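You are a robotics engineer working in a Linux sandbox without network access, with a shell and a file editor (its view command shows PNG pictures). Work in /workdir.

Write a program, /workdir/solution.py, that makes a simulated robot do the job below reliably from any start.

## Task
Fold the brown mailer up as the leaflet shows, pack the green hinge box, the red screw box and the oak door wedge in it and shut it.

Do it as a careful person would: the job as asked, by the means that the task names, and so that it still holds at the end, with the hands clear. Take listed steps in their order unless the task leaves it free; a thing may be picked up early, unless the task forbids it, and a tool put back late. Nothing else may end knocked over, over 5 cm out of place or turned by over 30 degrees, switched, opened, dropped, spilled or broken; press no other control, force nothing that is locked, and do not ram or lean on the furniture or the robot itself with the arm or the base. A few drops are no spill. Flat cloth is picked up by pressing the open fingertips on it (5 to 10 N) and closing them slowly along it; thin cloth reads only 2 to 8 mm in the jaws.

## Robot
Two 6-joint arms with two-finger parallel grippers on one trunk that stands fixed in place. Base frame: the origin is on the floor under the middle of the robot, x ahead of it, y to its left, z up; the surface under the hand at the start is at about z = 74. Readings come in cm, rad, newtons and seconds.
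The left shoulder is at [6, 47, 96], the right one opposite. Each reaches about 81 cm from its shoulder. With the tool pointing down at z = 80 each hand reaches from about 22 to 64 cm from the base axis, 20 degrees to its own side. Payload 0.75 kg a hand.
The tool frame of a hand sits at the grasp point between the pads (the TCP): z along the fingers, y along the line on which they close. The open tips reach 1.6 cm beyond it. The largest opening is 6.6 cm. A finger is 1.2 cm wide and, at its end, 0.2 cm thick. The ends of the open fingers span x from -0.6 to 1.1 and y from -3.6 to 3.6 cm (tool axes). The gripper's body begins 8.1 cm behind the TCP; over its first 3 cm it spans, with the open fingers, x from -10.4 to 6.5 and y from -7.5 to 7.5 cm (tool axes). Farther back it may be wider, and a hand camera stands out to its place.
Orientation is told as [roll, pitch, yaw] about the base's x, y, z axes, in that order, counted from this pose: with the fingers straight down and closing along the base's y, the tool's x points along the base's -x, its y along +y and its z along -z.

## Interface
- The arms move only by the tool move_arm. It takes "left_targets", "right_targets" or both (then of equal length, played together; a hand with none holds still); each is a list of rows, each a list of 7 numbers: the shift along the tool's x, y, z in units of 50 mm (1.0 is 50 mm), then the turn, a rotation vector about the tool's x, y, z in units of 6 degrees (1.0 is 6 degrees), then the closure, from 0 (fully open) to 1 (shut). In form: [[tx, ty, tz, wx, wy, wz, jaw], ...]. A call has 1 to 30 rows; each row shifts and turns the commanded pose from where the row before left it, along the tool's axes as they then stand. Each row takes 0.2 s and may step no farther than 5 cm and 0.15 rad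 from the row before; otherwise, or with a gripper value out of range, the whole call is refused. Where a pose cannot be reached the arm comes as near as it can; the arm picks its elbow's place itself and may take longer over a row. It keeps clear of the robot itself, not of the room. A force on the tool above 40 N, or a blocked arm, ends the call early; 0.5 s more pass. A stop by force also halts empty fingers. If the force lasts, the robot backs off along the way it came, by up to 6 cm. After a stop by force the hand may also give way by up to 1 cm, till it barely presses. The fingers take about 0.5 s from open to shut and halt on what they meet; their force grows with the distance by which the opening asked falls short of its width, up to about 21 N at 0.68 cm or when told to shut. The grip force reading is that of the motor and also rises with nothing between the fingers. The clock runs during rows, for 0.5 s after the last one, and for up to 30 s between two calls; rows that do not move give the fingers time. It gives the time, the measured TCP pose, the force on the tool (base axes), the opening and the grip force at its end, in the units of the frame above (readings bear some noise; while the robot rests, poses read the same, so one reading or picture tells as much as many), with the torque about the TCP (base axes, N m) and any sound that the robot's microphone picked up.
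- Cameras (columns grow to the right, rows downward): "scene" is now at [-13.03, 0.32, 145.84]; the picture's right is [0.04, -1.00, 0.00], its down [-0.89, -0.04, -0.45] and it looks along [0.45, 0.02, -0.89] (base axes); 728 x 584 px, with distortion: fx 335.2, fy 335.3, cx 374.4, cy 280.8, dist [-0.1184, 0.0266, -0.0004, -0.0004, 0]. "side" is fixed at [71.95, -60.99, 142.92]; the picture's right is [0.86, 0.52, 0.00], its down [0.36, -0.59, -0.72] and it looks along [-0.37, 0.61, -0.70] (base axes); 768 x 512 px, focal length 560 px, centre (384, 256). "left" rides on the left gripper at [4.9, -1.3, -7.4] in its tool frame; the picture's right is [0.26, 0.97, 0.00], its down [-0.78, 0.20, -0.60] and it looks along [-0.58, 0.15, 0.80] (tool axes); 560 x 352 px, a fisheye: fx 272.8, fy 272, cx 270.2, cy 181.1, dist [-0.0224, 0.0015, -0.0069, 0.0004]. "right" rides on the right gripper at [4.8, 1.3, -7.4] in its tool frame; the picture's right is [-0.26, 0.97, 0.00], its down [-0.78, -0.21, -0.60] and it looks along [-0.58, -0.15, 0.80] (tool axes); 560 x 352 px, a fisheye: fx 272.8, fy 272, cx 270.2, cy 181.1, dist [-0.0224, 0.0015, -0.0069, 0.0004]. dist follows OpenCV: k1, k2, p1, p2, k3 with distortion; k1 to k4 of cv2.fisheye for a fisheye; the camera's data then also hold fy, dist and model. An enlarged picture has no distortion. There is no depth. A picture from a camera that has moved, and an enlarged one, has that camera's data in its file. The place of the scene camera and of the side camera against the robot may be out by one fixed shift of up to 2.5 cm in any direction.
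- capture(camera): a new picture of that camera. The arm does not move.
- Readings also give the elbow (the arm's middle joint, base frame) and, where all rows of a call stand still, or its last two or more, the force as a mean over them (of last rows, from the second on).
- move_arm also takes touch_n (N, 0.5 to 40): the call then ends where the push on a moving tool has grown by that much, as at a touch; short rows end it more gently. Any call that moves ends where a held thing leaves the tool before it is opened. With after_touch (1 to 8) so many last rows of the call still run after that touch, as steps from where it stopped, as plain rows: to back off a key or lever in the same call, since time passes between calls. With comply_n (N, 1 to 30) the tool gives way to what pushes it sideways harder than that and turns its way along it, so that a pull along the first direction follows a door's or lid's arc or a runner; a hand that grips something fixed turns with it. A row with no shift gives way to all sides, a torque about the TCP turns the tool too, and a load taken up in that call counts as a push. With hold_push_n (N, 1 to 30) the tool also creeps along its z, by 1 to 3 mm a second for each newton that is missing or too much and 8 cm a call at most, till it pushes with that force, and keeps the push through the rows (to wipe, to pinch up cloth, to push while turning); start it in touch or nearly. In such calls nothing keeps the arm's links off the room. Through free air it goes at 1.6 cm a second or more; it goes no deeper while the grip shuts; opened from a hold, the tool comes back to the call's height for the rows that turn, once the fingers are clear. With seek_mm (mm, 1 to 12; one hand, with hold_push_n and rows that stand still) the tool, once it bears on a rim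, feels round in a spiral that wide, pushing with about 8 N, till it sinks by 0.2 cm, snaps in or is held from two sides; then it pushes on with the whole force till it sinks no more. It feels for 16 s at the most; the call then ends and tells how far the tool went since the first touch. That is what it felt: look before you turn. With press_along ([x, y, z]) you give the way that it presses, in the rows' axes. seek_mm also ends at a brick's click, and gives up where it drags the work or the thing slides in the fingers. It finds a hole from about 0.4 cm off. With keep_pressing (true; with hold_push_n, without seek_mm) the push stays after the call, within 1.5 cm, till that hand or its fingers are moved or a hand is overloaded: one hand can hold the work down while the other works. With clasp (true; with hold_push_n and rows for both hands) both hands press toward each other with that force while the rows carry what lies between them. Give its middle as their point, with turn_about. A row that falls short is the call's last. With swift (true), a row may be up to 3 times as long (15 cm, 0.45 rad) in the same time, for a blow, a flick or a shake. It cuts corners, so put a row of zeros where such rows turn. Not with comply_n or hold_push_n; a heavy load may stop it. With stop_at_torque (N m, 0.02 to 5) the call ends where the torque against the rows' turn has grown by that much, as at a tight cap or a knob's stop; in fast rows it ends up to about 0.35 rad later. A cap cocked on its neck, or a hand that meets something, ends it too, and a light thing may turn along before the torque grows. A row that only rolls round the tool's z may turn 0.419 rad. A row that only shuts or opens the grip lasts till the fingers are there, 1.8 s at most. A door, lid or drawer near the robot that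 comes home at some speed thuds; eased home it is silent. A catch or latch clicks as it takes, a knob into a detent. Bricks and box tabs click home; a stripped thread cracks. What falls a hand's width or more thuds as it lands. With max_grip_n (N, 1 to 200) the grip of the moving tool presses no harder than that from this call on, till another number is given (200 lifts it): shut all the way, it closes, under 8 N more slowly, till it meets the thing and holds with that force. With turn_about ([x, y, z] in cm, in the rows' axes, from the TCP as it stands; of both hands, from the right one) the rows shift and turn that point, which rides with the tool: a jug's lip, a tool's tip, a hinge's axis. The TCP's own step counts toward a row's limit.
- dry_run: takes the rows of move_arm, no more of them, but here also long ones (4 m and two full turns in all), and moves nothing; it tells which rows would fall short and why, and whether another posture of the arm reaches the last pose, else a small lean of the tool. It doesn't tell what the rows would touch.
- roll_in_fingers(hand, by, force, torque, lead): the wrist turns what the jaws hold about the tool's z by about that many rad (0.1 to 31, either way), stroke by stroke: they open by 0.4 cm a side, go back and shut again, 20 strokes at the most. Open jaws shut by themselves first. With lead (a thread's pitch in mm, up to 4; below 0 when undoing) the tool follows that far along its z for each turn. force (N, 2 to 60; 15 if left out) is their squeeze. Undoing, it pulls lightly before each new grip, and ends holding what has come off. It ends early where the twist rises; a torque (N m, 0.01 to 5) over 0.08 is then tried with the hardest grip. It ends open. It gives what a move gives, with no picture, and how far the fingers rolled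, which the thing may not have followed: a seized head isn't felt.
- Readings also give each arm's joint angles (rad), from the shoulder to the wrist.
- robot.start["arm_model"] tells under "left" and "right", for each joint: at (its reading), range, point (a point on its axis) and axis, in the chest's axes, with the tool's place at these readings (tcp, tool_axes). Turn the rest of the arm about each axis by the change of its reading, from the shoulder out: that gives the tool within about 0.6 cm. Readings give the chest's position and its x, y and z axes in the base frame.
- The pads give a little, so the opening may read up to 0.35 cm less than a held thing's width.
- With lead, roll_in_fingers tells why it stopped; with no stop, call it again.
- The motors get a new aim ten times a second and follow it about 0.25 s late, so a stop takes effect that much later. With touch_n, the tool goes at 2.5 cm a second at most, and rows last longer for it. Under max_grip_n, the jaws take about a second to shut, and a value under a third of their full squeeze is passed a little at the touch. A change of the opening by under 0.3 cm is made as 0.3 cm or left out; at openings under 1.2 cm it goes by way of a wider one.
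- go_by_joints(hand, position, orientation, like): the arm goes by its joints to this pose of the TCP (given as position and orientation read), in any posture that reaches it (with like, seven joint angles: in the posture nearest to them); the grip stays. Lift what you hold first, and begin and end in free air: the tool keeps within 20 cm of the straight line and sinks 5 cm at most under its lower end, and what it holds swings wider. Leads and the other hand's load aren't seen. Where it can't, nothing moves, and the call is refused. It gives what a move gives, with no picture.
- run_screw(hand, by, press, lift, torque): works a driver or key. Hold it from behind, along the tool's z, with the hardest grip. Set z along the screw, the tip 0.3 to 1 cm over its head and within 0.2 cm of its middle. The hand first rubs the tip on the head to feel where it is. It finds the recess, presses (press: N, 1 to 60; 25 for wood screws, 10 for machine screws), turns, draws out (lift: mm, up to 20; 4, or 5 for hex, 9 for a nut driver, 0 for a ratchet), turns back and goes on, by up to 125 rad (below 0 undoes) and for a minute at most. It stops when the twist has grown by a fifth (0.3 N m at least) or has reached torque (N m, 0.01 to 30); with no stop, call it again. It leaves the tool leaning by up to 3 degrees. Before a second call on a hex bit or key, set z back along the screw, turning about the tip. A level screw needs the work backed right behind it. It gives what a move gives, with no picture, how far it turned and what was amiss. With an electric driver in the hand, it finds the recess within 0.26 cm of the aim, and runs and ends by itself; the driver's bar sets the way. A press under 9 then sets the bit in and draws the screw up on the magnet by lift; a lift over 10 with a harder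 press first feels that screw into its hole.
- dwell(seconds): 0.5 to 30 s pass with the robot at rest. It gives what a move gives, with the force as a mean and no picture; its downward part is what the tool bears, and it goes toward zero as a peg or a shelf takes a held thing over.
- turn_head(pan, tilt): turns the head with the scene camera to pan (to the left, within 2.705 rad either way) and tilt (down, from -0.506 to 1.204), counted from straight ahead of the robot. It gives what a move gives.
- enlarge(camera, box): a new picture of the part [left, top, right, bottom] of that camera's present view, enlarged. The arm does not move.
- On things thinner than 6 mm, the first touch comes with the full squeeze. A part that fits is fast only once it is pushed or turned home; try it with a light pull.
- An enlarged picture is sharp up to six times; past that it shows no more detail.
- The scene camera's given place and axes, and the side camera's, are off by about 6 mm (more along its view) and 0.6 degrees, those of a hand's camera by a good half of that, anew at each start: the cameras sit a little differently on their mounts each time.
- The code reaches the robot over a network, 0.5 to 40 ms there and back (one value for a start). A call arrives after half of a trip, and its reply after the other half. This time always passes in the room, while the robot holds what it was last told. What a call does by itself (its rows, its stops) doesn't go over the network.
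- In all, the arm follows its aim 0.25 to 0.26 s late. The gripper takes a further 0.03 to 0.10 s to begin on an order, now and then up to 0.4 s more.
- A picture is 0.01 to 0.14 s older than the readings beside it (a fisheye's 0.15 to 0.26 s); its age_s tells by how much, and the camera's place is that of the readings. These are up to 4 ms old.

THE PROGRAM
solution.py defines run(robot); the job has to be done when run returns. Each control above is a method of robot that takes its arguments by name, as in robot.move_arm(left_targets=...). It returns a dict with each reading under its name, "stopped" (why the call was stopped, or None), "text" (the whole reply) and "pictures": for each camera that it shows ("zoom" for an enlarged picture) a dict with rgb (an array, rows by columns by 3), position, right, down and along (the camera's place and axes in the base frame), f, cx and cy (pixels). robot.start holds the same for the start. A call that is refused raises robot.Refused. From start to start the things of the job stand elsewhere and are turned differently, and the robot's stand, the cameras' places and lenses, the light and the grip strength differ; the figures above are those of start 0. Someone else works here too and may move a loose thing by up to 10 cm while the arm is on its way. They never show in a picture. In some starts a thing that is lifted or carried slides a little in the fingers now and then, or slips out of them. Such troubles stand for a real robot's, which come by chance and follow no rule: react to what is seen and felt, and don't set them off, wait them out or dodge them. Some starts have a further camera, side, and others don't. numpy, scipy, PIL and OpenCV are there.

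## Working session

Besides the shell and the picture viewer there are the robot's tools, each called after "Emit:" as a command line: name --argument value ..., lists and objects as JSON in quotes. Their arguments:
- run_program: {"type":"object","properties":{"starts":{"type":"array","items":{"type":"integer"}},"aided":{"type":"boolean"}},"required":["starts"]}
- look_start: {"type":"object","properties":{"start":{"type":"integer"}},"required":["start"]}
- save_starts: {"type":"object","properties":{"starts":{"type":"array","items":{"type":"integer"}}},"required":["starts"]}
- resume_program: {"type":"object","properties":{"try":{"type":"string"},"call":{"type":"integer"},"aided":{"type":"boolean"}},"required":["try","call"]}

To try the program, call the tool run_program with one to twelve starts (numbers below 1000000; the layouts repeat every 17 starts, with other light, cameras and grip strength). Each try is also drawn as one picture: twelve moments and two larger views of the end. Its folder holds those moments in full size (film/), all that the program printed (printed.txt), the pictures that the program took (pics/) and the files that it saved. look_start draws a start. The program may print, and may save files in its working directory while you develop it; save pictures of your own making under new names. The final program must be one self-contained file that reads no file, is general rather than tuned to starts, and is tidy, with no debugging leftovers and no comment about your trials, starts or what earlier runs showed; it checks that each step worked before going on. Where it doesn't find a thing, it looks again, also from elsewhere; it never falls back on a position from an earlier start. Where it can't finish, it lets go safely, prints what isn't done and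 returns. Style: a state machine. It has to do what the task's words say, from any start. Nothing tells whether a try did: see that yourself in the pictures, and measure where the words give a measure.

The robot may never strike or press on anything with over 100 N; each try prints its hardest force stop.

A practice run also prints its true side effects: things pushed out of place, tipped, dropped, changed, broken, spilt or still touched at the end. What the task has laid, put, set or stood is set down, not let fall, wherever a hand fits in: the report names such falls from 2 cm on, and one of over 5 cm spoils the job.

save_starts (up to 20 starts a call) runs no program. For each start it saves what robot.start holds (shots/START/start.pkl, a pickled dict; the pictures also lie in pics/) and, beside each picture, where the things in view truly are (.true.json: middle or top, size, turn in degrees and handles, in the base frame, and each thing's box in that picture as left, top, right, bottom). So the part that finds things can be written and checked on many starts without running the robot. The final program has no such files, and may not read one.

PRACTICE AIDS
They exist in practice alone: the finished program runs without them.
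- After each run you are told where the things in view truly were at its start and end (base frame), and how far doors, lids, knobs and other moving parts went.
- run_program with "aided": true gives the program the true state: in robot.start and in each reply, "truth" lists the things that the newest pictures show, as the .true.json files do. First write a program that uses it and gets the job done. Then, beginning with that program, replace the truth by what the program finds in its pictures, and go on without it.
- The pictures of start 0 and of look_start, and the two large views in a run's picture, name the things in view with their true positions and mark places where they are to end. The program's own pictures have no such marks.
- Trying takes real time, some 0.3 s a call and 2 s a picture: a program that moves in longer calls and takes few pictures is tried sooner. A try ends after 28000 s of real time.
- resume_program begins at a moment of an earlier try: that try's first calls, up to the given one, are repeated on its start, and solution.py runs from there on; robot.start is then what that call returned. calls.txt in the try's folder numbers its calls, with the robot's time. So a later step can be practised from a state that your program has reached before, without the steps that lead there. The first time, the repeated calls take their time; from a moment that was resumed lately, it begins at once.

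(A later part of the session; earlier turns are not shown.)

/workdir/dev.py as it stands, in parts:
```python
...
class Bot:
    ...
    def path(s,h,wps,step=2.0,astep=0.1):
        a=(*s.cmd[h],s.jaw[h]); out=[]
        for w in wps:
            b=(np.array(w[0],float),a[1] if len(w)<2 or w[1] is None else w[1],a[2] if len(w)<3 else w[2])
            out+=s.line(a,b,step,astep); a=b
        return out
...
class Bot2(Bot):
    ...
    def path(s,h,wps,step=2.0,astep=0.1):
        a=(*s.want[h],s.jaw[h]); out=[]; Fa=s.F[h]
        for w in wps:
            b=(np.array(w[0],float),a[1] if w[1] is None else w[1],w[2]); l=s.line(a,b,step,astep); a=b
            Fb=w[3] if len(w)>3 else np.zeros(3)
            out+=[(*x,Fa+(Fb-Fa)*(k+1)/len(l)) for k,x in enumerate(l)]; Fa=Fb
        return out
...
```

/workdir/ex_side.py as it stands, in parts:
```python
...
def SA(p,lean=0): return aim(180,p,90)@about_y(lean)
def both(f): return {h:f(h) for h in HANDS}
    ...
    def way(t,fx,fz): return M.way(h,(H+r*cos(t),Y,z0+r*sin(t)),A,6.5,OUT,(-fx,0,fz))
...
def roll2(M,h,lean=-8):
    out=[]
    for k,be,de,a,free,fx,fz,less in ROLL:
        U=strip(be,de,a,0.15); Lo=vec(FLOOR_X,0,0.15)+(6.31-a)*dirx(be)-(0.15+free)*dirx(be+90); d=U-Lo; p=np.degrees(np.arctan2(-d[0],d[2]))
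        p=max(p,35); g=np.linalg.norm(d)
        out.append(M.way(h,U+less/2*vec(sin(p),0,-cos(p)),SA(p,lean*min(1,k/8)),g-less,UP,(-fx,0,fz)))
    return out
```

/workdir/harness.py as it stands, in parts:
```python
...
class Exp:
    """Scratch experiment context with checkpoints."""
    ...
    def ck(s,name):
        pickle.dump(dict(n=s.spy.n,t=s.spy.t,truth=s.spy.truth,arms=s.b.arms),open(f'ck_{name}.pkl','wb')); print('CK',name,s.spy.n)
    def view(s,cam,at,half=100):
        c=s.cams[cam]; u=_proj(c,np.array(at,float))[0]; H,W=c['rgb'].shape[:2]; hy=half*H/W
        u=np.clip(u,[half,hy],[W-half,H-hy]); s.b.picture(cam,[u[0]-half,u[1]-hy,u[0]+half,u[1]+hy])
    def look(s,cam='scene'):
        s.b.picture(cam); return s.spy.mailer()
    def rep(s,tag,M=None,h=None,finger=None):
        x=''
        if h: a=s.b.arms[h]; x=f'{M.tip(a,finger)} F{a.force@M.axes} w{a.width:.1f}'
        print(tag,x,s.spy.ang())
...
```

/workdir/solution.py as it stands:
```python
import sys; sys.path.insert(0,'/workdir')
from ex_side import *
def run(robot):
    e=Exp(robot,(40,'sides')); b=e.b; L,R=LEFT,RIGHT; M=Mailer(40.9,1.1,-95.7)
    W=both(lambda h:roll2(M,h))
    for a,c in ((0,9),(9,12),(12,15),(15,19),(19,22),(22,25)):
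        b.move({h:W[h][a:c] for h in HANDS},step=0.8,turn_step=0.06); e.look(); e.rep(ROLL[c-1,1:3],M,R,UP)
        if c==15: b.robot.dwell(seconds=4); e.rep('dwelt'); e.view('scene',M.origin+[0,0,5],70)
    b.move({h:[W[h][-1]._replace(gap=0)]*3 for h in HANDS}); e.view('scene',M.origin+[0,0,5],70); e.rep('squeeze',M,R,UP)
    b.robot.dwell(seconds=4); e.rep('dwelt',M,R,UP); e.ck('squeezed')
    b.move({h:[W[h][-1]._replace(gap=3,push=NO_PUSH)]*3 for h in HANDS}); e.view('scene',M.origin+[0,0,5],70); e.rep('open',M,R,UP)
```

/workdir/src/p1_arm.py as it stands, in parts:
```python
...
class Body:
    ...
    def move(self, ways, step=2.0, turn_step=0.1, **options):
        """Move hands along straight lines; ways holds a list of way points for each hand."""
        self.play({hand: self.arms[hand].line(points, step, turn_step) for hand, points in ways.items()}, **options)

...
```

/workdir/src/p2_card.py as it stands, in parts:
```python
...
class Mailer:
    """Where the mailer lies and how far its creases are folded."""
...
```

View /workdir/v/leaf.png

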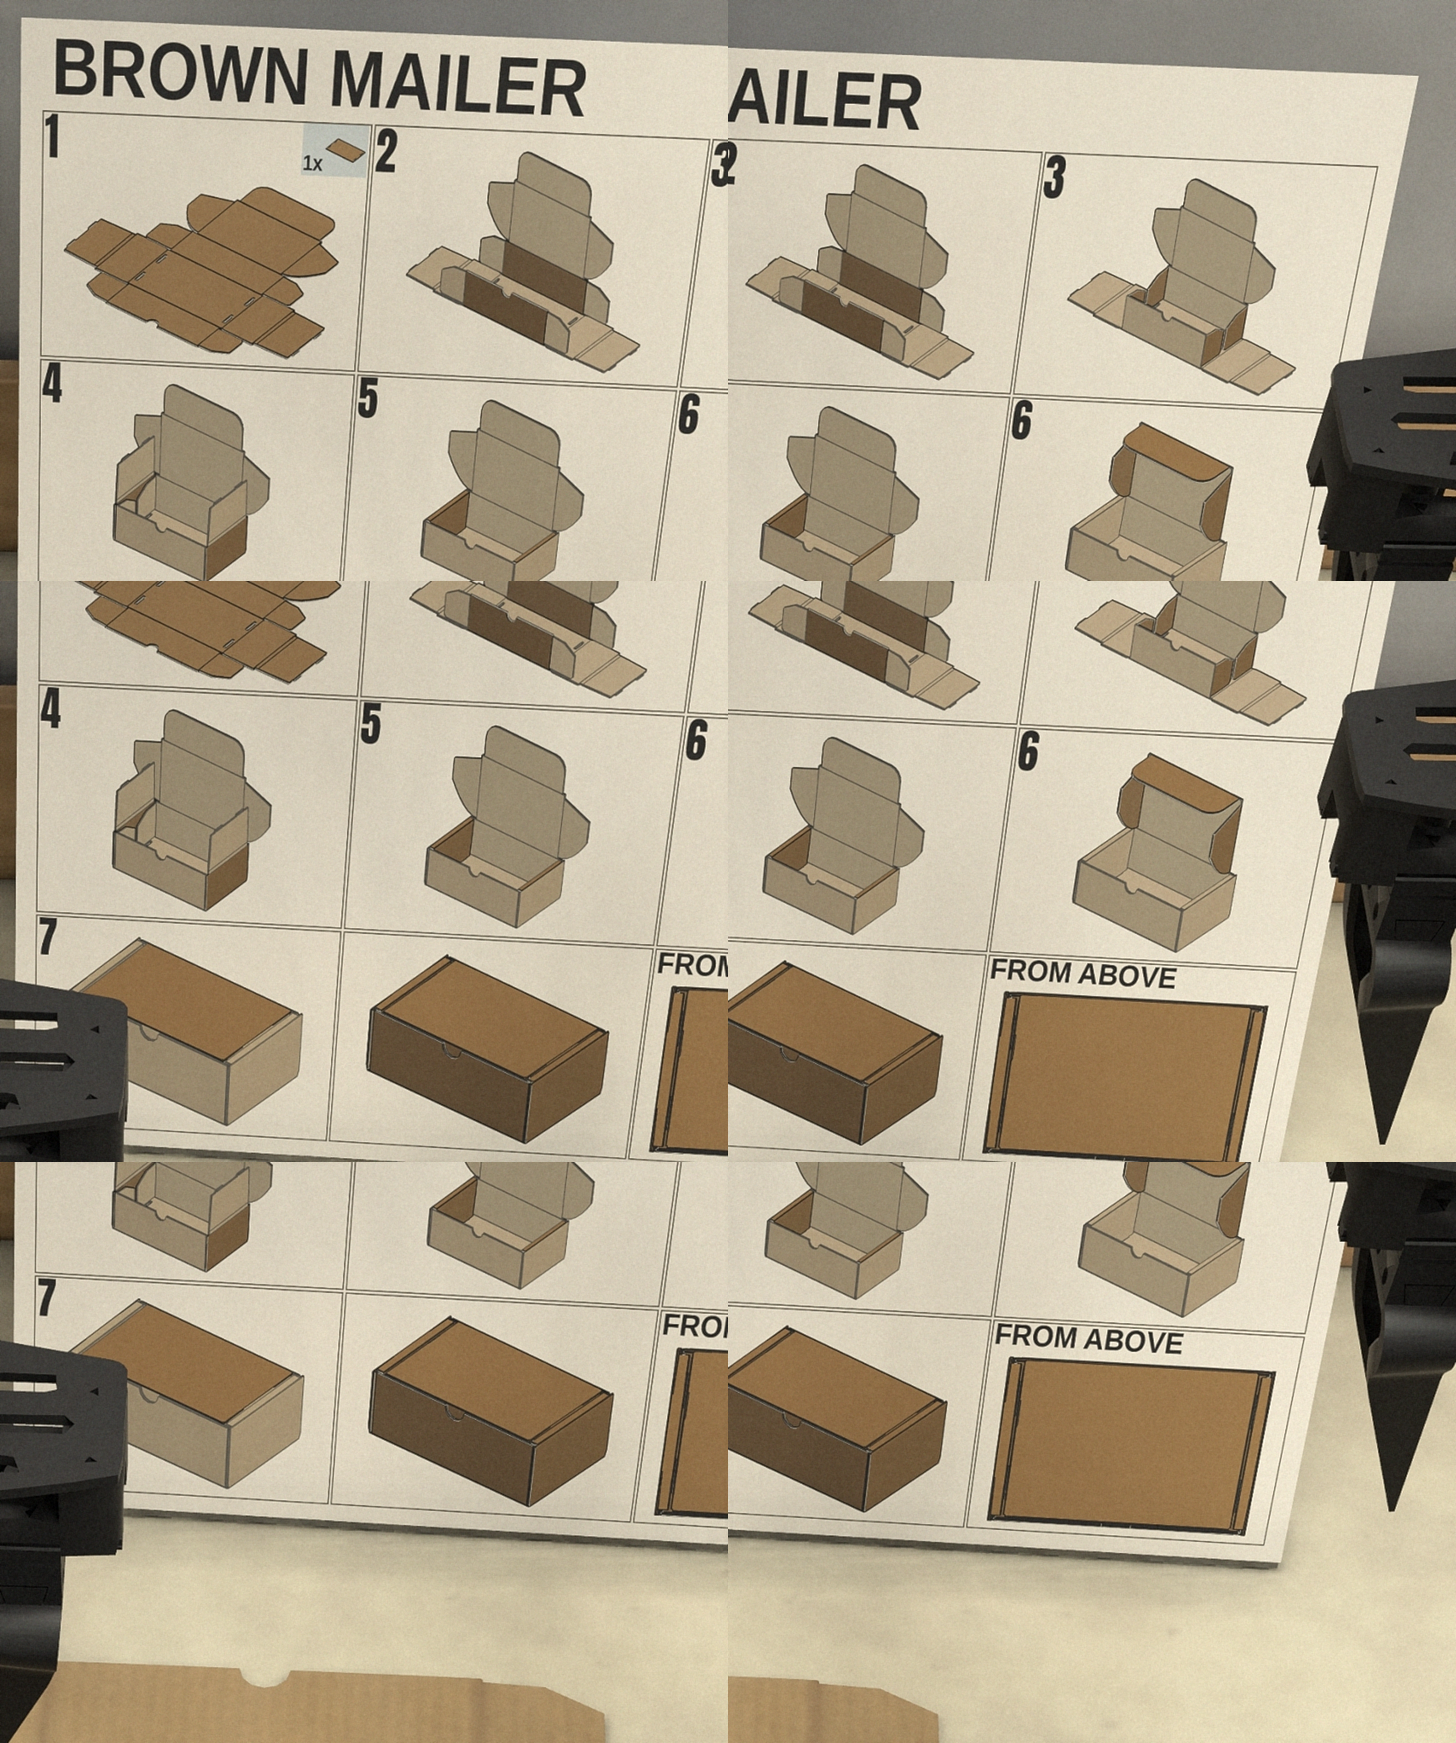

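```bash
cd /workdir; for r in 020 023 030 032 034; do echo "=== $r"; cat runs/${r}_start6/solution.py; echo ---; cat runs/${r}_start6/printed.txt | cut -c1-190; done
```

```text
=== 020
import sys; sys.path.insert(0,'/workdir')
from harness import *
def run(robot):
    e=Exp(robot,(19,'dragged')); b=e.b; L,R=LEFT,RIGHT; M=e.spy.mailer()
    H=aim(150,65); out=(1,0,0); Y=18.3; r=5.17; A=aim(180,78,90); F=13
    b.swing({R:[M.way(R,(1,18,6),H,4)],L:[M.way(L,(15,Y,6),A,6.5,out)]})
    z=e.land(M,{R:((1,18,0.3),H,4,None),L:((14.7,Y,0),A,6.5,out)}); z0=z[L]; M0=M
    def hold(F): return M0.way(R,(1,18,z[R]),H,4,push=(-F*0.5,0,-18))
    b.move({R:[hold(0)]}); M=e.spy.mailer()
    b.move({R:[hold(F/2),hold(F)],L:[M.way(L,(13.6,Y,z0),A,6.5,out,(-F/2,0,-2)),M.way(L,(13.6,Y,z0),A,6.5,out,(-F,0,0))]},step=0.4); e.rep('edge',M,L,out)
    for ts in ((3,7,12,18,24,30),(36,42,48,54,60)):
        Fs=[np.interp(t,[20,60],[F,6]) for t in ts]
        b.move({R:[hold(f*cos(t)) for t,f in zip(ts,Fs)],L:[M.way(L,(WING_X+r*cos(t),Y,z0+r*sin(t)),A,6.5,out,vec(-cos(t),0,-sin(t))*f) for t,f in zip(ts,Fs)]},step=0.7); e.rep(ts[-1],M,L,out)
    b.move({R:[hold(0)],L:[M.way(L,(11.5,Y,5),A,6.5,out),M.way(L,(14.5,Y,8),A,6.5,out)]},step=1); e.rep('off',M,L,out); e.ck('wing')
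    A=aim(180,40,-90); Y=15.7
    b.swing({L:[M.way(L,(19,Y,7),A,5,out)]}); M=e.spy.mailer()
    b.move({L:[M.way(L,(15,Y,0.7),A,5,out),M.way(L,(13,Y,0.6),A,5,out)]},step=1.5)
    b.move({L:[M.way(L,(10.6,Y,0.8),A,5,out)]},step=0.7); e.rep('under',M,L,out)
    b.move({L:[M.way(L,(10.5,Y,1.5),A,0,out)]},step=0.15); b.grip(L,0); e.rep('pinch',M,L)
    b.picture(L); e.ck('pinch')
    H=aim(180,70)
    b.move({R:[M0.way(R,(1,18,5),aim(150,65),4)]}); b.swing({R:[M.way(R,(6,-2.5,5),H,4)]}); e.hold(M,R,(6,-2.5,0.3),H,4,18); e.look(); e.rep('held',M,L); e.ck('held')
    def at(th):
        w=np.interp(th,[0,110],[40,5]); t,s=Mailer(0,0,0,{'back wall':th,'right lid wing':w}).frames()['right lid wing']
        return M.way(L,t@vec(11.0,Y,0.15)+s-[0,0,74],t@aim(180+np.interp(th,[0,140],[0,25]),0,-90),0)
    for a,c in ((0,30),(30,60),(60,90),(90,105)):
        b.move({L:[at(t) for t in np.arange(a+5,c+1,5)]},step=1.2,turn_step=0.12); e.rep(c,M,L)
    e.view('side',M.origin+[0,0,5],130)
    b.move({L:[at(t) for t in np.arange(100,54,-5)]},step=1.2,turn_step=0.12); e.rep('back',M,L); e.ck('half')
---
  land right (1, 18, 0.3) err 0.30 d 0.1 F [-6.  -7.2  8.6]
  land left (14.7, 18.3, 0) err 0.01 d 0.5 F [-7.   5.4 13.4]
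edge [13.35 17.87  0.06] F[-17.16  -2.76   1.9 ] w6.6  |[32.9, 0.4, 74.2] -89 t0
30 [13.13 17.81  1.29] F[-9.45  2.49 -2.3 ] w6.6 lW=14 |[32.9, 0.4, 74.2] -89 t0
60 [12.1  17.82  3.25] F[-10.69  -9.59   3.6 ] w6.6 lW=38 |[32.9, 0.3, 74.2] -89 t0
off [14.54 17.83  7.35] F[ 5.55  7.69 -2.2 ] w6.6 lW=14 |[32.9, 0.3, 74.2] -89 t0
CK wing 20
under [10.76 15.76  0.54] F[-4.38 -3.81  1.5 ] w5.0 lW=24 |[32.9, 0.3, 74.2] -89 t0
pinch [10.   15.16  1.58] F[1.41 0.67 4.  ] w0.2 lW=37 |[32.9, 0.3, 74.2] -89 t0
CK pinch 26
  land right (6, -2.5, 0.3) err 0.26 d 0.1 F [ -5.1 -10.5  17.4]
held [ 9.94 15.14  1.6 ] F[1.31 0.47 4.4 ] w0.2 lW=37 |[32.8, 0.4, 74.1] -89 t0
CK held 32
30 [10.47 13.3   5.76] F[ 4.3   4.92 -6.9 ] w0.2 B=23 lW=29 lid=5 rFE=2 rO=2 |[32.6, 0.5, 74.4] -88 t2
60 [10.76  9.75  9.16] F[ 3.11  5.34 -7.5 ] w0.2 B=52 lW=19 lid=6 rFE=2 rO=2 |[32.4, 0.6, 74.5] -87 t2
90 [10.94  5.3  10.31] F[ 1.57  3.67 -6.  ] w0.2 B=80 lW=10 lid=8 rFE=2 rO=2 |[32.3, 0.6, 74.5] -86 t2
105 [11.26  3.46 10.1 ] F[-0.88  6.02 -4.2 ] w0.2 B=86 lW=6 lid=15 rFE=2 rO=2 |[32.0, 0.7, 74.4] -85 t1
back [10.74 10.09  8.39] F[-3.31 -5.43 -0.1 ] w0.2 B=52 lW=22 lid=3 |[32.6, 0.5, 74.2] -88 t0
CK half 38
=== 023
import sys; sys.path.insert(0,'/workdir')
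from harness import *
def run(robot):
    e=Exp(robot,(20,'pinch')); b=e.b; L,R=LEFT,RIGHT; M=e.spy.mailer(); out=(1,0,0); Y=15.7
    H=aim(90,66)
    b.move({R:[M.way(R,(1,18,5),aim(150,65),4)]}); b.swing({R:[M.way(R,(-1,-3.8,5),H,4)]}); e.hold(M,R,(-1,-3.8,0.3),H,4,16); M=e.look(); e.rep('held',M,L)
    def at(th,F=0):
        w=np.interp(th,[0,110],[40,5]); t,s=Mailer(0,0,0,{'back wall':th,'right lid wing':w}).frames()['right lid wing']
        return M.way(L,t@vec(10.8,Y,0.15)+s-[0,0,74],t@aim(180+np.interp(th,[0,140],[0,25]),0,-90),0,push=about_x(th)@vec(0,0,F))
    for a,c in ((0,40),(40,80),(80,100),(100,110)):
        b.move({L:[at(t,1+t/50) for t in np.arange(a+5,c+1,5)]},step=1.2,turn_step=0.12); e.rep(c,M,L)
    e.view('side',M.origin+[0,0,5],130)
    b.move({L:[at(t) for t in np.arange(105,49,-5)]},step=1.5,turn_step=0.14); e.rep('back',M,L)
    w=at(50)._replace(gap=5); b.grip(L,5); b.move({L:[w._replace(p=w.p-7*w.R[:,2])],R:[M.way(R,(-1,-3.8,6),H,4)]})
    M=e.look(); e.rep('free'); e.ck('lifted')
    e.drag(M,Mailer(38,0,-90),tip=(9,0,0.3)); M=e.look(); e.rep('dragged'); e.ck('back1')
    H=aim(90,47)
    def push(th,X,r,az,p,F=0): return M.way(L,about_x(th)@vec(X,r,-0.45)+[0,FLOOR_Y,0.15],aim(180+az,p),push=about_x(th)@vec(0,0,F))
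    b.move({L:[M.way(L,(19,3,8),aim(180,80))]})
    b.swing({L:[push(36,17,11,5,6)],R:[M.way(R,(-1,-4.3,5),H,4)]}); e.hold(M,R,(-1,-4.3,0.3),H,4,16); M=e.look()
    b.move({L:[push(38,6,11,8,6)]}); e.rep('in',M,L)
    T=table([(45,6,11,10,6,0),(65,6,9,18,12,1.5),(90,6,6.2,22,22,4),(110,6,5.2,22,30,5.5),(125,6,5,22,33,7),(145,6,5,22,36,9)])
    for k in range(0,len(T),3):
        b.move({L:[push(*t) for t in T[k:k+3]]},step=1.0,turn_step=0.12); e.look('side'); e.rep(T[k:k+3][-1,0],M,L)
    e.view('side',M.origin+[0,0,5],130)
    b.move({L:[push(*t[:5]) for t in T[:8:-1]]+[push(65,6,6.5,22,22),push(65,17,7,22,22)]},step=1.5); e.rep('back',M,L)
    b.move({R:[M.way(R,(-1,-6,6),H,4)]}); e.park(); e.look(); e.rep('done'); e.ck('back2')
---
  land right (-1, -3.8, 0.3) err 0.33 d 0.5 F [ -6.1 -11.8  18.6]
held [10.02 15.15  1.6 ] F[ 0.39 -1.    4.7 ] w0.2 lW=37 |[32.9, 0.5, 74.1] -89 t0
40 [10.26 12.69  7.72] F[ 3.98  7.66 -4.4 ] w0.2 B=22 F=8 lW=27 lid=8 |[32.8, 0.4, 74.9] -89 t8
80 [10.65  6.74 10.43] F[ 1.06  6.29 -4.1 ] w0.2 B=72 F=4 lW=15 lid=3 |[32.8, 0.5, 74.6] -89 t4
100 [10.77  3.33 10.09] F[ 1.46  6.39 -4.7 ] w0.2 B=96 F=3 lW=9 |[32.7, 0.5, 74.4] -89 t3
110 [11.03  2.61  9.92] F[ 2.09  8.98 -1.1 ] w0.3 B=97 F=3 lW=7 lid=5 |[32.5, 0.6, 74.4] -87 t3
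back [10.58 10.75  7.82] F[-3.96 -5.86  1.4 ] w0.2 B=46 lW=23 lid=4 |[32.6, 0.5, 74.1] -88 t0
free  B=42 lW=19 |[32.5, 0.2, 74.1] -88 t0
CK lifted 42
  land left [9.  0.  0.3] err 0.14 d 0.5 F [-4.   6.9 15.6]
  land right [9.  0.  0.3] err 0.07 d 0.5 F [-4.3 -6.2 15.6]
dragged  B=39 lW~19 |[37.1, 0.0, 74.1] -89 t0
CK back1 51
  land right (-1, -4.3, 0.3) err 0.50 d 0.1 F [-3.4 -7.9 10.4]
in [ 5.81 14.55  6.55] F[-3.46 -6.37  3.4 ] w0.0 B=45 lW=21 |[37.0, 0.0, 74.1] -89 t0
55.0 [ 6.   11.61  7.75] F[ 1.67  6.58 -5.1 ] w0.0 B=58 lW=21 |[37.0, 0.0, 74.1] -89 t0
70.0 [6.   8.67 7.65] F[ 1.77  6.88 -4.2 ] w0.0 B=72 lW=19 |[37.0, 0.0, 74.1] -89 t0
85.0 [5.86 6.08 6.55] F[ 1.97  6.58 -3.4 ] w0.0 B=87 lW=19 |[37.0, 0.0, 74.1] -89 t0
100.0 [5.87 4.36 5.67] F[2.28 8.08 0.1 ] w0.0 B=103 lW=19 |[37.0, 0.0, 74.1] -89 t0
115.0 [5.91 3.2  4.75] F[2.89 8.97 0.4 ] w0.0 B=121 lW=19 lid=-3 |[37.0, 0.0, 74.1] -89 t0
130.0 [6.01 2.52 4.41] F[ 4.71 11.15  3.9 ] w0.0 B=127 lW=19 lid=-11 |[36.8, 0.0, 74.1] -88 t0
145.0 [6.   2.05 4.  ] F[ 5.   10.05  8.7 ] w0.0 B=135 lW=19 lid=-21 |[36.8, 0.0, 74.1] -88 t0
back [16.85  8.7   6.22] F[ 1.35  5.29 -4.3 ] w0.0 B=65 lW=19 lid~-21 |[36.8, 0.0, 74.1] -88 t0
done  B~64 lW=19 lid~-6 |[36.4, -0.6, 74.1] -87 t0
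CK back2 77
=== 030
import sys; sys.path.insert(0,'/workdir')
from harness import *
def run(robot):
    e=Exp(robot,(23,'back1')); b=e.b; L,R=LEFT,RIGHT; M=e.spy.mailer()
    H=aim(90,45)
    def push(th,X,r,az,p,F=0): return M.way(L,about_x(th)@vec(X,r,-0.45)+[0,FLOOR_Y,0.15],aim(180+az,p),push=about_x(th)@vec(0,0,F))
    b.move({L:[M.way(L,(19,3,8),aim(180,80))]})
    b.swing({L:[push(30,17,11,5,8)],R:[M.way(R,(-1,-4.3,5),H,4)]}); z=e.land(M,{R:((-1,-4.5,0.3),H,4,None)})[R]; M0=M
    b.move({R:[M0.way(R,(-1,-4.5,z),H,4,push=(0,0,-12))]}); M=e.look()
    b.move({L:[push(33,6,11,8,8)]})
    T=table([(45,6,11,10,6,0),(65,6,9,18,12,1.5),(90,6,6.2,22,22,4),(110,6,5.4,22,30,5),(125,6,5.4,22,33,7),(150,6,5.4,22,38,11)])
    b.move({L:[push(*t) for t in T]},step=1.0,turn_step=0.12); e.rep('top',M,L); b.robot.dwell(seconds=8); e.look('side'); e.rep('dwelt',M,L)
    b.move({L:[push(*t[:5]) for t in T[:10:-1]]+[push(70,6,6,22,25),push(70,17,7,22,25)]},step=1.5); e.rep('off')
    b.move({R:[M0.way(R,(-1,-4.5,z),H,4,push=(0,0,-7)),M0.way(R,(-1,-0.5,z),H,4,push=(0,0,-7))]},step=1); e.rep('drag')
    b.move({R:[M0.way(R,(-1,-1,z),H,4),M0.way(R,(-1,-1.5,5),H,4),M0.way(R,(5,-4,8),H,4)]}); M=e.look(); e.rep('lift'); e.ck('back2')
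    out=(0,-1,0); H=aim(180,44); ht=(8.9,1.5,0.3); F=8; X=-4; r=6.25
    def way(X,u,z,lean=8,g=6.5,push=(0,0,0)): return M.way(L,(X,-FLOOR_Y-u,z),about_y(lean)@aim(90,78,-90),g,out,push)
    b.swing({R:[M.way(R,(14,0,10),H,2),M.way(R,(8.9,1.5,3),H,2)],L:[way(14,4,9),way(X,7.4,5)]})
    z=e.land(M,{R:(ht,H,2,None),L:((X,-13,0),about_y(8)@aim(90,78,-90),6.5,out)}); z0=z[L]; M0=M
    def hold(F): return M0.way(R,(*ht[:2],z[R]),H,2,push=(0,-F*0.3,-16))
    b.move({R:[hold(0)]}); M=e.look()
    b.move({R:[hold(F/2),hold(F)],L:[way(X,r,z0,push=(0,F/2,-2)),way(X,r,z0,push=(0,F,0))]},step=0.4); e.rep('edge',M,L,out)
    ts=np.arange(6,73,6); Fs=[np.interp(t,[30,70],[F,5]) for t in ts]
    b.move({R:[hold(f*cos(t)) for t,f in zip(ts,Fs)],L:[way(X,r*cos(t),z0+r*sin(t),push=vec(0,cos(t),-sin(t))*f) for t,f in zip(ts,Fs)]},step=0.7); e.rep(ts[-1],M,L,out)
    b.robot.dwell(seconds=4)
    b.move({R:[hold(0)],L:[way(X,5,4.5),way(-3,7.2,3,12),way(-2.5,7.2,1,15)]},step=1); e.look('side'); e.rep('seat',M,L,out)
    T=table([(25,5.3,1,6.5,0),(45,3.8,2.7,6.5,2),(73,1.25,4.2,6.5,3.5),(90,0.1,4.7,3,4),(110,-1.5,4.5,2.5,5),(125,-2.6,4.0,2.5,7),(150,-4.1,2.6,2.5,10)])
    for k in range(0,len(T),5):
        b.move({L:[way(-2,u,z,18,g,vec(0,sin(t),cos(t))*f) for t,u,z,g,f in T[k:k+5]]},step=0.8); e.rep(T[k:k+5][-1,0],M,L,out)
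    b.robot.dwell(seconds=8); e.view('side',M.origin+[0,0,5],130); e.rep('dwelt',M,L,out)
    b.move({L:[way(-2,u,z,18,3.5) for t,u,z,g,f in T[:9:-1]]+[way(-2,2.2,9,18,3.5)]},step=1.5); e.look('side'); e.rep('off')
    b.move({R:[M0.way(R,(*ht[:2],z[R]),H,2),M0.way(R,(10,1.5,3),H,2),M0.way(R,(16,0,10),H,2)]}); e.park(); e.look(); e.rep('done');  e.view('side',M.origin+[0,0,5],130); e.rep('done'); e.ck('front')
---
   ! call 53 l.cube/table=0.1
   ! call 54 l.cube/table=0.1
   ! call 55 l.cube/table=0.1
  land right (-1, -4.5, 0.3) err 0.61 d 0.1 F [-0.7 -4.3  7.5]
   ! call 56 l.cube/table=0.1
   ! call 58 l.cube/table=0.2
top [6.1  1.76 4.07] F[ 5.93 11.68 10.9 ] w0.0 B=138 lBE=-5 lW=19 lid=-21 |[37.1, 0.0, 74.1] -89 t0
dwelt [6.1  1.76 4.07] F[ 5.93 11.68 10.9 ] w0.0 B=141 TK=-4 lBE=-12 lW=19 lid=-25 |[37.1, 0.1, 74.1] -88 t0
off  B=79 TK~-4 lW=19 lid=-11 |[37.1, 0.0, 74.1] -88 t0
drag  B=78 TK~-4 lW=19 lid=-10 |[38.7, 0.9, 74.1] -87 t0
lift  B=78 TK~-4 lW=19 lid~-10 |[38.7, 0.9, 74.1] -87 t0
CK back2 65
  land right (8.9, 1.5, 0.3) err 0.64 d 0.1 F [-2.  -1.8  6.2]
  land left (-4, -13, 0) err 0.04 d 0.5 F [-2.1  5.6 14.7]
edge [ -3.57 -12.2    0.03] F[-13.07 -12.01   3.2 ] w6.6 B=76 TK~-4 lW~19 lid=-10 |[36.1, -1.0, 74.1] -66 t0
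72 [-3.15 -7.04  4.53] F[ 0.12 -0.75 -3.  ] w6.5 B=76 TK~-4 lW~19 lid=-10 |[36.2, -0.9, 74.1] -67 t0
seat [ -2.36 -12.6    0.7 ] F[ 6.72  0.5  -3.2 ] w6.5 B=76 TK~-4 lW~19 lid=-10 |[36.2, -0.9, 74.1] -67 t0
45.0 [-1.94 -8.74  2.82] F[-0.1   0.02 -2.9 ] w6.5 B=76 TK~-4 lW~19 lid=-10 |[36.3, -0.9, 74.1] -67 t0
70.0 [-1.74 -5.73  4.11] F[ 0.07 -0.53 -3.7 ] w6.5 B=76 TK~-4 lW~19 lid=-10 |[36.3, -0.9, 74.1] -67 t0
95.0 [-1.6  -3.53  4.86] F[-2.37 -1.27 -0.6 ] w3.0 B=76 TK~-4 lW~19 lid=-10 |[36.3, -0.9, 74.1] -67 t0
120.0 [-1.09 -1.25  3.7 ] F[-5.25 -3.34  1.  ] w2.5 B=76 TK~-4 lW=19 lid=-10 |[36.3, -0.9, 74.1] -67 t0
   ! call 82 l.d405/right arm=0.5
145.0 [-0.5   0.01  1.45] F[-5.84 -2.78  1.  ] w2.5 B=76 TK~-4 lW=19 lid=-10 |[36.3, -0.9, 74.1] -67 t0
   ! call 83 l.d405/right arm=0.1
150.0 [-0.42  0.04  0.93] F[-5.65 -1.59  1.  ] w2.5 B=76 TK~-4 lW=19 lid=-10 |[36.3, -0.9, 74.1] -67 t0
dwelt [-0.42  0.04  0.93] F[-5.65 -1.59  1.  ] w2.5 B=76 TK~-4 lW=19 lid=-10 |[36.3, -0.8, 74.1] -67 t0
   ! call 86 l.d405/right arm=0.1
off  B=76 TK~-4 lW=19 lid=-10 |[36.3, -0.8, 74.1] -67 t0
done  B~76 lW=15 lid~-10 |[36.3, -0.4, 74.2] -67 t0
done  B~76 lW=15 lid~-10 |[36.3, -0.4, 74.2] -67 t0
CK front 91
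=== 032
import sys; sys.path.insert(0,'/workdir')
from harness import *
def run(robot):
    e=Exp(robot,(30,'back2')); b=e.b; L,R=LEFT,RIGHT; M=e.spy.mailer()
    out=(0,-1,0); H=aim(180,44); ht=(8.9,1.5,0.3); F=8; X=-4; r=6.25
    def way(X,u,z,lean=0,g=6.5,push=(0,0,0)): return M.way(L,(X,-FLOOR_Y-u,z),about_y(lean)@aim(90,78,-90),g,out,push)
    e.go({R:M.way(R,(8.9,1.5,3),H,2),L:way(X,7.4,3)}); M=e.look(); e.rep('there')
    z=e.land(M,{R:(ht,H,2,None),L:((X,-13,0),aim(90,78,-90),6.5,out)}); z0=z[L]; M0=M
    def hold(F): return M0.way(R,(*ht[:2],z[R]),H,2,push=(0,-F*0.3,-16))
    b.move({R:[hold(0)]}); M=e.look()
    b.move({R:[hold(F/2),hold(F)],L:[way(X,r,z0,push=(0,F/2,-2)),way(X,r,z0,push=(0,F,0))]},step=0.4); e.look('side'); e.rep('edge',M,L,out)
    ts=np.r_[3,np.arange(7,73,6)]; Fs=[np.interp(t,[30,70],[F,5]) for t in ts]
    b.move({R:[hold(f*cos(t)) for t,f in zip(ts,Fs)],L:[way(X,r*cos(t),z0+r*sin(t),push=vec(0,cos(t),-sin(t))*f) for t,f in zip(ts,Fs)]},step=0.7); e.rep(ts[-1],M,L,out)
    b.robot.dwell(seconds=4)
    b.move({R:[hold(0)],L:[way(X,5,4.5),way(-3,7.2,3,12),way(-2.5,7.2,1,15)]},step=1); e.look('side'); e.rep('seat',M,L,out)
    T=table([(25,5.3,1,6.5,0),(45,3.8,2.7,6.5,2),(73,1.25,4.2,6.5,3.5),(90,0.1,4.7,3,4),(110,-1.5,4.5,2.5,5),(125,-2.6,4.0,2.5,7),(150,-4.1,2.6,2.5,10)])
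    for k in range(0,len(T),5):
        b.move({L:[way(-2,u,z,18,g,vec(0,sin(t),cos(t))*f) for t,u,z,g,f in T[k:k+5]]},step=0.8); e.rep(T[k:k+5][-1,0],M,L,out)
    b.robot.dwell(seconds=8); e.view('side',M.origin+[0,0,5],130); e.rep('dwelt',M,L,out)
    b.move({L:[way(-2,u,z,18,3.5) for t,u,z,g,f in T[:9:-1]]+[way(-2,2.2,9,18,3.5)]},step=1.5); e.look('side'); e.rep('off')
    b.move({R:[M0.way(R,(*ht[:2],z[R]),H,2),M0.way(R,(10,1.5,3),H,2)]}); e.park(); e.look(); e.rep('done');  e.view('side',M.origin+[0,0,5],130); e.rep('done'); e.ck('front')
---
there  B=78 TK~-4 lW~19 lid=-10 |[38.7, 0.9, 74.1] -87 t0
  land right (8.9, 1.5, 0.3) err 0.62 d 0.1 F [-2.7 -3.4  7.4]
  land left (-4, -13, 0) err -0.01 d 0.5 F [-2.9  6.2 10.5]
edge [ -3.94 -11.71  -0.04] F[ -5.37 -12.88   0.5 ] w6.6 B=78 TK~-4 lW~19 lid=-10 |[38.8, 0.9, 74.2] -88 t0
67 [-3.44 -9.56  4.25] F[-9.06 -8.01 -0.2 ] w6.6 B=77 F=43 TK~-4 lW~19 lid=-10 rO=2 |[39.7, 1.1, 74.5] -92 t2
seat [ -2.29 -12.92   0.86] F[ 3.28  1.86 -0.2 ] w6.5 B=77 F=23 TK~-4 lW~19 lid=-10 |[39.8, 1.1, 74.2] -92 t0
45.0 [-1.92 -9.89  2.4 ] F[ 0.56 -3.23 -4.3 ] w6.5 B=77 F=33 TK~-4 lW~19 lid=-10 |[39.8, 1.1, 74.3] -92 t1
70.0 [-2.17 -7.76  4.05] F[-0.17 -3.9  -2.8 ] w6.5 B=77 F=58 TK~-4 lW~19 lid=-10 |[39.8, 1.1, 74.2] -92 t0
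95.0 [-1.78 -5.65  4.5 ] F[-1.78 -6.33 -1.2 ] w3.0 B=77 F=76 TK~-4 lW~19 lid=-10 |[40.3, 1.1, 74.2] -94 t0
120.0 [-1.79 -3.36  4.13] F[-2.31 -7.11  4.8 ] w2.6 B=77 F=105 TK~-4 lW~19 lid=-10 |[40.3, 1.1, 74.1] -94 t0
145.0 [-1.66 -1.55  2.76] F[-3.83 -7.44 10.7 ] w2.6 B=77 F=138 TK~-4 lFE=-2 lW~19 lid=-10 rFE=-8 |[40.3, 1.1, 74.1] -95 t0
150.0 [-1.7  -1.5   2.66] F[-5.6  -8.96 15.  ] w2.6 B=77 F=140 TK~-4 lFE=-5 lW~19 lid=-10 rFE=-12 |[40.3, 1.1, 74.1] -95 t0
dwelt [-1.7  -1.5   2.66] F[-5.6  -8.96 15.  ] w2.6 B=77 F=143 TK~-4 lFE=-13 lW~19 lid=-10 rFE=-18 |[40.4, 1.1, 74.1] -95 t0
off  B=76 F=84 TK~-4 lW~19 lid=-10 rFE=-7 |[40.4, 1.1, 74.2] -95 t0
done  B~76 F~84 TK~-4 lW=19 lid~-10 rFE=-7 |[40.4, 1.1, 74.1] -95 t0
done  B~76 F~84 TK~-4 lW=19 lid~-10 rFE=-7 |[40.4, 1.1, 74.1] -95 t0
CK front 94
=== 034
import sys; sys.path.insert(0,'/workdir')
from ex_ear import *
def run(robot):
    e=Exp(robot,(32,'front')); b=e.b; L,R=LEFT,RIGHT; M=e.spy.mailer()
    H=aim(180,74); ht=(2,-1.7,0.3); g=1.8
    for h in (R,L):
        o=OTHER[h]
        e.go({o:M.way(o,(2,-1.7,9),H,g),h:ear_ways(M,h,-1,84)[0][0]}); M=e.look()
        z=e.land(M,{o:(ht,H,g,None)}); M0=M
        b.move({o:[M0.way(o,(*ht[:2],z[o]),H,g,push=(0,0,-12))]})
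        for s,nm in ((-1,'front'),(1,'back')):
            M=e.look(); e.rep(nm); wall=M.folds[nm+' wall']; f=(0,-s,0)
            pre,go,back=ear_ways(M,h,s,wall)
            b.move({h:pre})
            for k in range(0,len(go),4):
                b.move({h:go[k:k+4]},step=0.8); e.look(); e.rep(k,M,h,f)
            b.robot.dwell(seconds=8); e.view('scene',M.origin+[0,0,5],80); e.rep('dwelt',M,h,f); 
            b.move({h:back},step=0.8); e.look(); e.rep('off')
        b.move({o:[M0.way(o,(*ht[:2],z[o]),H,g),M0.way(o,(2,-1.7,9),H,g)]}); M=e.look(); e.rep('up')
    e.park(); e.look(); e.rep('done');  e.view('scene',M.origin+[0,0,5],80); e.ck('ears')
---
  land left (2, -1.7, 0.3) err 0.19 d 0.5 F [-5.4  7.5 12.5]
front  B=76 F=84 TK~-4 lW~19 lid=-10 rFE=-7 |[40.5, 0.9, 74.1] -95 t0
0 [11.98 -4.21  1.75] F[ 1.6  -3.58  1.9 ] w4.9 B=76 F=91 TK~-4 lW~19 lid~-10 rFE=32 |[40.5, 0.9, 74.1] -95 t0
4 [10.45 -2.18  1.72] F[ 3.31 -2.44  2.1 ] w6.5 B=76 F=89 TK~-4 lW~19 lid~-10 rFE=71 |[40.5, 0.9, 74.1] -95 t0
8 [ 8.23 -2.31  1.63] F[ 3.96 -1.78  3.  ] w5.9 B=76 F=82 TK~-4 lW~19 lid~-10 rFE=106 |[40.5, 0.9, 74.1] -95 t0
12 [ 6.58 -3.85  1.34] F[ 5.97 -4.33  3.  ] w2.0 B=76 F=90 TK~-4 lW~19 lid~-10 rFE=147 |[40.5, 0.9, 74.1] -95 t0
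dwelt [ 6.58 -3.85  1.34] F[ 5.97 -4.33  3.  ] w2.0 B=76 F=90 TK~-4 lW~19 lid~-10 rFE=148 |[40.5, 1.0, 74.1] -95 t0
off  B=76 F=84 TK~-4 lW~19 lid~-10 rFE=87 |[40.5, 1.0, 74.1] -95 t0
back  B=76 F=84 TK~-4 lW~19 lid~-10 rFE=87 |[40.5, 1.0, 74.1] -95 t0
0 [12.53  5.02  1.6 ] F[ 0.43  5.75 -3.1 ] w4.7 B=81 F=84 TK~-4 lW~19 lid~-10 rBE=25 rFE=87 |[40.5, 1.0, 74.1] -95 t0
4 [10.47  3.5   1.95] F[ 3.2  -1.14 -0.5 ] w6.2 B=81 F=84 TK~-4 lW~19 lid~-10 rBE=63 rFE=87 |[40.5, 1.0, 74.1] -95 t0
8 [8.09 3.3  1.89] F[ 4.49 -4.65  3.2 ] w5.7 B=75 F=84 TK~-4 lW~19 lid~-10 rBE=110 rFE=87 |[40.5, 1.0, 74.1] -95 t0
12 [6.74 4.74 1.73] F[ 4.88 -3.21  2.8 ] w2.0 B=75 F=84 TK~-4 lW~19 lid~-10 rBE=152 rFE=87 |[40.5, 1.0, 74.1] -95 t0
dwelt [6.74 4.74 1.73] F[ 4.88 -3.21  2.8 ] w2.0 B=75 F=84 TK~-4 lW~19 lid=-11 rBE=153 rFE=87 |[40.5, 1.0, 74.1] -94 t0
off  B=80 F=84 TK~-4 lW~19 lid~-11 rBE=91 rFE=87 |[40.4, 1.0, 74.1] -95 t0
up  B=80 F=84 TK~-4 lW=19 lid=-11 rBE=91 rFE=87 |[40.4, 1.0, 74.1] -95 t0
  land right (2, -1.7, 0.3) err 0.16 d 0.5 F [-5.8 -8.3 12.1]
front  B=78 F=84 TK~-4 lW~19 lid=-10 rBE=91 rFE=87 |[40.7, 1.3, 74.1] -95 t0
0 [11.8  -4.58  1.84] F[-1.96 -4.99  1.3 ] w5.0 B=78 F=92 TK~-4 lFE=32 lW~19 lid~-10 rBE=91 rFE=87 |[40.7, 1.3, 74.1] -95 t0
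4 [10.48 -2.76  1.99] F[-3.51 -4.53  2.  ] w6.4 B=78 F=91 TK~-4 lFE=68 lW~19 lid~-10 rBE=91 rFE=87 |[40.7, 1.3, 74.1] -95 t0
8 [ 8.04 -2.62  1.86] F[-4.43 -3.21  3.  ] w5.9 B=78 F=82 TK~-4 lFE=109 lW~19 lid~-10 rBE=91 rFE=87 |[40.6, 1.3, 74.1] -95 t0
12 [ 6.55 -4.06  1.66] F[-4.97 -6.17  3.1 ] w1.9 B=78 F=91 TK~-4 lFE=151 lW~19 lid~-10 rBE=90 rFE=87 |[40.7, 1.2, 74.1] -95 t0
dwelt [ 6.55 -4.06  1.66] F[-4.97 -6.17  3.1 ] w1.9 B=78 F=91 TK~-4 lFE=151 lW~19 lid~-10 rBE=90 rFE=87 |[40.7, 1.2, 74.1] -95 t0
off  B=78 F=84 TK~-4 lFE=89 lW~19 lid~-10 rBE=90 rFE=87 |[40.7, 1.2, 74.1] -95 t0
back  B=78 F=84 TK~-4 lFE=89 lW~19 lid~-10 rBE=90 rFE=87 |[40.7, 1.2, 74.1] -95 t0
0 [12.24  4.46  1.51] F[-0.59  6.67 -3.5 ] w4.8 B=83 F=84 TK~-4 lBE=29 lFE=89 lW=19 lid~-10 rBE=90 rFE=87 |[40.7, 1.2, 74.1] -95 t0
4 [10.41  2.66  1.46] F[-0.85  5.04 -3.9 ] w6.2 B=84 F=84 TK~-4 lBE=67 lFE=89 lW=19 lid~-10 rBE=90 rFE=87 |[40.6, 1.2, 74.1] -95 t0
8 [7.82 2.72 2.05] F[-0.6   3.36 -1.1 ] w5.7 B=76 F=84 TK~-4 lBE=112 lFE=89 lW=19 lid~-10 rBE=90 rFE=87 |[40.6, 1.2, 74.1] -95 t0
12 [6.84 4.18 1.83] F[-1.83  1.34 -0.5 ] w2.0 B=79 F=84 TK~-4 lBE=146 lFE=89 lW=19 lid~-10 rBE=90 rFE=87 |[40.6, 1.2, 74.1] -95 t0
dwelt [6.84 4.18 1.83] F[-1.83  1.34 -0.5 ] w2.0 B=80 F=84 TK~-4 lBE=146 lFE=89 lW=19 lid~-10 rBE=90 rFE=87 |[40.6, 1.2, 74.1] -95 t0
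off  B=80 F=84 TK~-4 lBE=86 lFE=89 lW=16 lid~-10 rBE=90 rFE=87 |[40.5, 1.2, 74.1] -94 t0
up  B=80 F=84 TK~-4 lBE=86 lFE=89 lW=16 lid=-10 rBE=90 rFE=87 |[40.5, 1.2, 74.1] -94 t0
done  B~80 F~84 TK~-4 lBE=86 lFE=89 lW=16 lid~-10 rBE~90 rFE=87 |[40.5, 1.2, 74.1] -94 t0
CK ears 169
```

```bash
cd /workdir; cat > solution.py <<'E'
import sys; sys.path.insert(0,'/workdir')
from ex_side import *
def run(robot):
    e=Exp(robot,(42,'squeezed')); b=e.b; L,R=LEFT,RIGHT; M=Mailer(40.7,1.1,-95.7)
    W=both(lambda h:roll2(M,h)); w=W[L][-1]._replace(gap=4,push=NO_PUSH); wr=W[R][-1]
    b.move({L:[w,w],R:[wr._replace(gap=0,push=vec(0,0,-4))]})
    b.move({L:[w._replace(p=w.p+[0,0,8],gap=6.5),w._replace(p=w.p+[0,10,18],gap=6.5)]}); M=e.look(); e.rep('left off',M,R)
    A=aim(180,85)
    e.go({L:M.way(L,(3,15.5,18),A,0)}); e.look(); e.rep('behind')
    b.move({R:[wr._replace(gap=1.5,push=NO_PUSH)]*2}); e.look(); e.rep('loose',M,R)
    b.move({L:[M.way(L,(3,8,18),A,0)]},step=1); e.look(); e.rep('8')
    b.move({L:[M.way(L,(3,3.5,18),A,0)]},step=1); e.look('side'); e.rep('3.5'); e.ck('upright')
    b.move({R:[wr._replace(gap=0,push=NO_PUSH)]*3}); e.look(); e.rep('shut',M,R)
    b.move({R:[wr._replace(gap=0,push=vec(0,0,-9))]*3}); e.look(); e.rep('down',M,R)
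    p=wr.p
    for d in (15,30):
        A2=SA(90+d,-8); b.move({R:[M.way(R,(9.2,0,3.7),A2,0,None,(0,0,-6))]},turn_step=0.05); e.look(); e.rep('tilt %d'%d,M,R)
    e.view('scene',M.origin+[0,0,5],70); e.view('side',M.origin+[0,0,5],100)
E
```

```text
(no output)
```

Emit:
resume_program --try "042_start6" --call 245 --aided true

```text
start 6: the program crashed; ended at 406 s after 3 calls; force stops 0; side effects: hp mailer right side is still touched; hp mailer right inner is still touched; picture: runs/043_start6/film.png
truly, at the start (base frame, cm): brown mailer middle [32.4, -5.9, 74.1], turned -98.0 degrees; green hinge box middle [24.9, 40.8, 74.9], turned -17.0 degrees; brown mailer inside top [32.8, -5.9, 74.3], turned -98.0 degrees; red screw box middle [28.6, -34.8, 74.9], turned -167.0 degrees; oak door wedge middle [42.0, -30.8, 74.9], turned 155.0 degrees; brown mailer right back ear middle [39.4, -18.7, 74.1], turned to 0.0 degrees (shut 90.0, open 0.0); brown mailer right lid wing middle [48.3, -18.9, 74.1], turned to 0.0 degrees (shut 90.0, open 0.0); brown mailer right wall top middle [30.2, -22.0, 74.1], turned to 0.0 degrees (shut 90.0, open 0.0); brown mailer left outer wall middle [34.1, 6.7, 74.1], turned to -0.0 degrees (shut 90.0, open 0.0); brown mailer right inner wall middle [29.7, -25.4, 74.1], turned to 0.0 degrees (shut 90.0, open 0.0); brown mailer left wall top middle [34.6, 10.2, 74.1], turned to 0.0 degrees (shut 90.0, open 0.0); brown mailer right outer wall middle [30.7, -18.5, 74.1], turned to -0.0 degrees (shut 90.0, open 0.0); brown mailer left inner wall middle [35.0, 13.6, 74.1], turned to 0.0 degrees (shut 90.0, open 0.0); brown mailer left back ear middle [42.6, 4.6, 74.1], turned to 0.0 degrees (shut 90.0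, open 0.0); brown mailer left front ear middle [25.4, 6.9, 74.1], turned to -0.0 degrees (shut 90.0, open 0.0); brown mailer back wall middle [41.1, -7.1, 74.1], turned to -0.0 degrees (shut 90.0, open 0.0)
truly, at the end (base frame, cm): brown mailer middle [40.7, 1.1, 74.2], turned -96.0 degrees; green hinge box middle [24.9, 40.8, 74.9], turned -17.0 degrees; brown mailer inside top [41.1, 1.0, 74.3], turned -96.0 degrees; red screw box middle [28.6, -34.8, 74.9], turned -167.0 degrees; oak door wedge middle [42.0, -30.8, 74.9], turned 155.0 degrees; brown mailer right wall top middle [39.7, -8.1, 80.6], turned to 60.3 degrees (shut 90.0, open 0.0); brown mailer right inner wall middle [39.7, -7.9, 77.7], turned to 119.3 degrees (shut 90.0, open 0.0); brown mailer right outer wall middle [39.7, -8.5, 77.3], turned to 90.4 degrees (shut 90.0, open 0.0); brown mailer right back ear middle [43.3, -8.6, 77.5], turned to 89.9 degrees (shut 90.0, open 0.0); brown mailer right front ear middle [36.2, -7.7, 77.5], turned to 89.9 degrees (shut 90.0, open 0.0); brown mailer right lid wing middle [47.8, -10.7, 85.6], turned to 0.1 degrees (shut 90.0, open 0.0); brown mailer back wall middle [46.8, 0.3, 77.3], turned to 81.5 degrees (shut 90.0, open 0.0); brown mailer front wall middle [34.7, 1.7, 77.3], turned to 83.0 degrees (shut 90.0, open 0.0); brown mailer lid middle [49.0, 0.1, 85.6], turned to -10.3 degrees (shut 90.0, open 0.0); brown mailer left lid wing middle [49.7, 10.7, 85.9], turned to 15.7 degrees (shut 90.0, open 0.0); brown mailer left inner wall middle [41.9, 11.7, 81.1], turned to 70.7 degrees (shut 90.0, open 0.0)
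truly, parts that move: brown mailer right back ear turns from 90 (shut) to 0 (open) degrees: 0 at the start, 0 to 107.2 on the way, 89.9 at the end; brown mailer right lid wing turns from 90 (shut) to 0 (open) degrees: 0 at the start, 0 to 0.1 on the way, 0.1 at the end; brown mailer right wall top turns from 90 (shut) to 0 (open) degrees: 0 at the start, -0.3 to 70.4 on the way, 60.3 at the end; brown mailer left outer wall turns from 90 (shut) to 0 (open) degrees: -0 at the start, -0 to 91.8 on the way, 88.3 at the end; brown mailer right inner wall turns from 90 (shut) to 0 (open) degrees: 0 at the start, 0 to 122.5 on the way, 119.3 at the end; brown mailer left wall top turns from 90 (shut) to 0 (open) degrees: 0 at the start, -0.4 to 66.7 on the way, 50.9 at the end; brown mailer right outer wall turns from 90 (shut) to 0 (open) degrees: -0 at the start, -0 to 92.4 on the way, 90.4 at the end; brown mailer left inner wall turns from 90 (shut) to 0 (open) degrees: 0 at the start, 0 to 118.2 on the way, 70.7 at the end
left off [9.05 0.37 4.07] F[-0.91  0.    1.  ] w0.8 B=82 F=83 TK~-4 lBE~89 lFE~89 lI=71 lO~88 lT~51 lW=16 lid=-10 rBE=90 rFE=90 rI=119 rO=90 rT=60 |[40.7, 1.1, 74.2] -96 t0
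Traceback (most recent call last):
  File "solution.py", line 9, in run
    e.go({L:M.way(L,(3,15.5,18),A,0)}); e.look(); e.rep('behind')
    ~~~~^^^^^^^^^^^^^^^^^^^^^^^^^^^^^^
  File "/workdir/harness.py", line 169, in _go
    room=Room(s.b); room.mailer=s.spy.mailer(); room.leaflet_x=FOOT[0]; room.travel(goals)
                                                                        ~~~~~~~~~~~^^^^^^^
  File "/workdir/src/p3_room.py", line 118, in travel
    routes[hand] = self.route(hand, goals[hand], postures[OTHER[hand]])
                   ~~~~~~~~~~^^^^^^^^^^^^^^^^^^^^^^^^^^^^^^^^^^^^^^^^^^
  File "/workdir/src/p3_room.py", line 80, in route
    raise Trouble(f"the {hand} arm has no posture for the next step")
S.Trouble: the left arm has no posture for the next step
```

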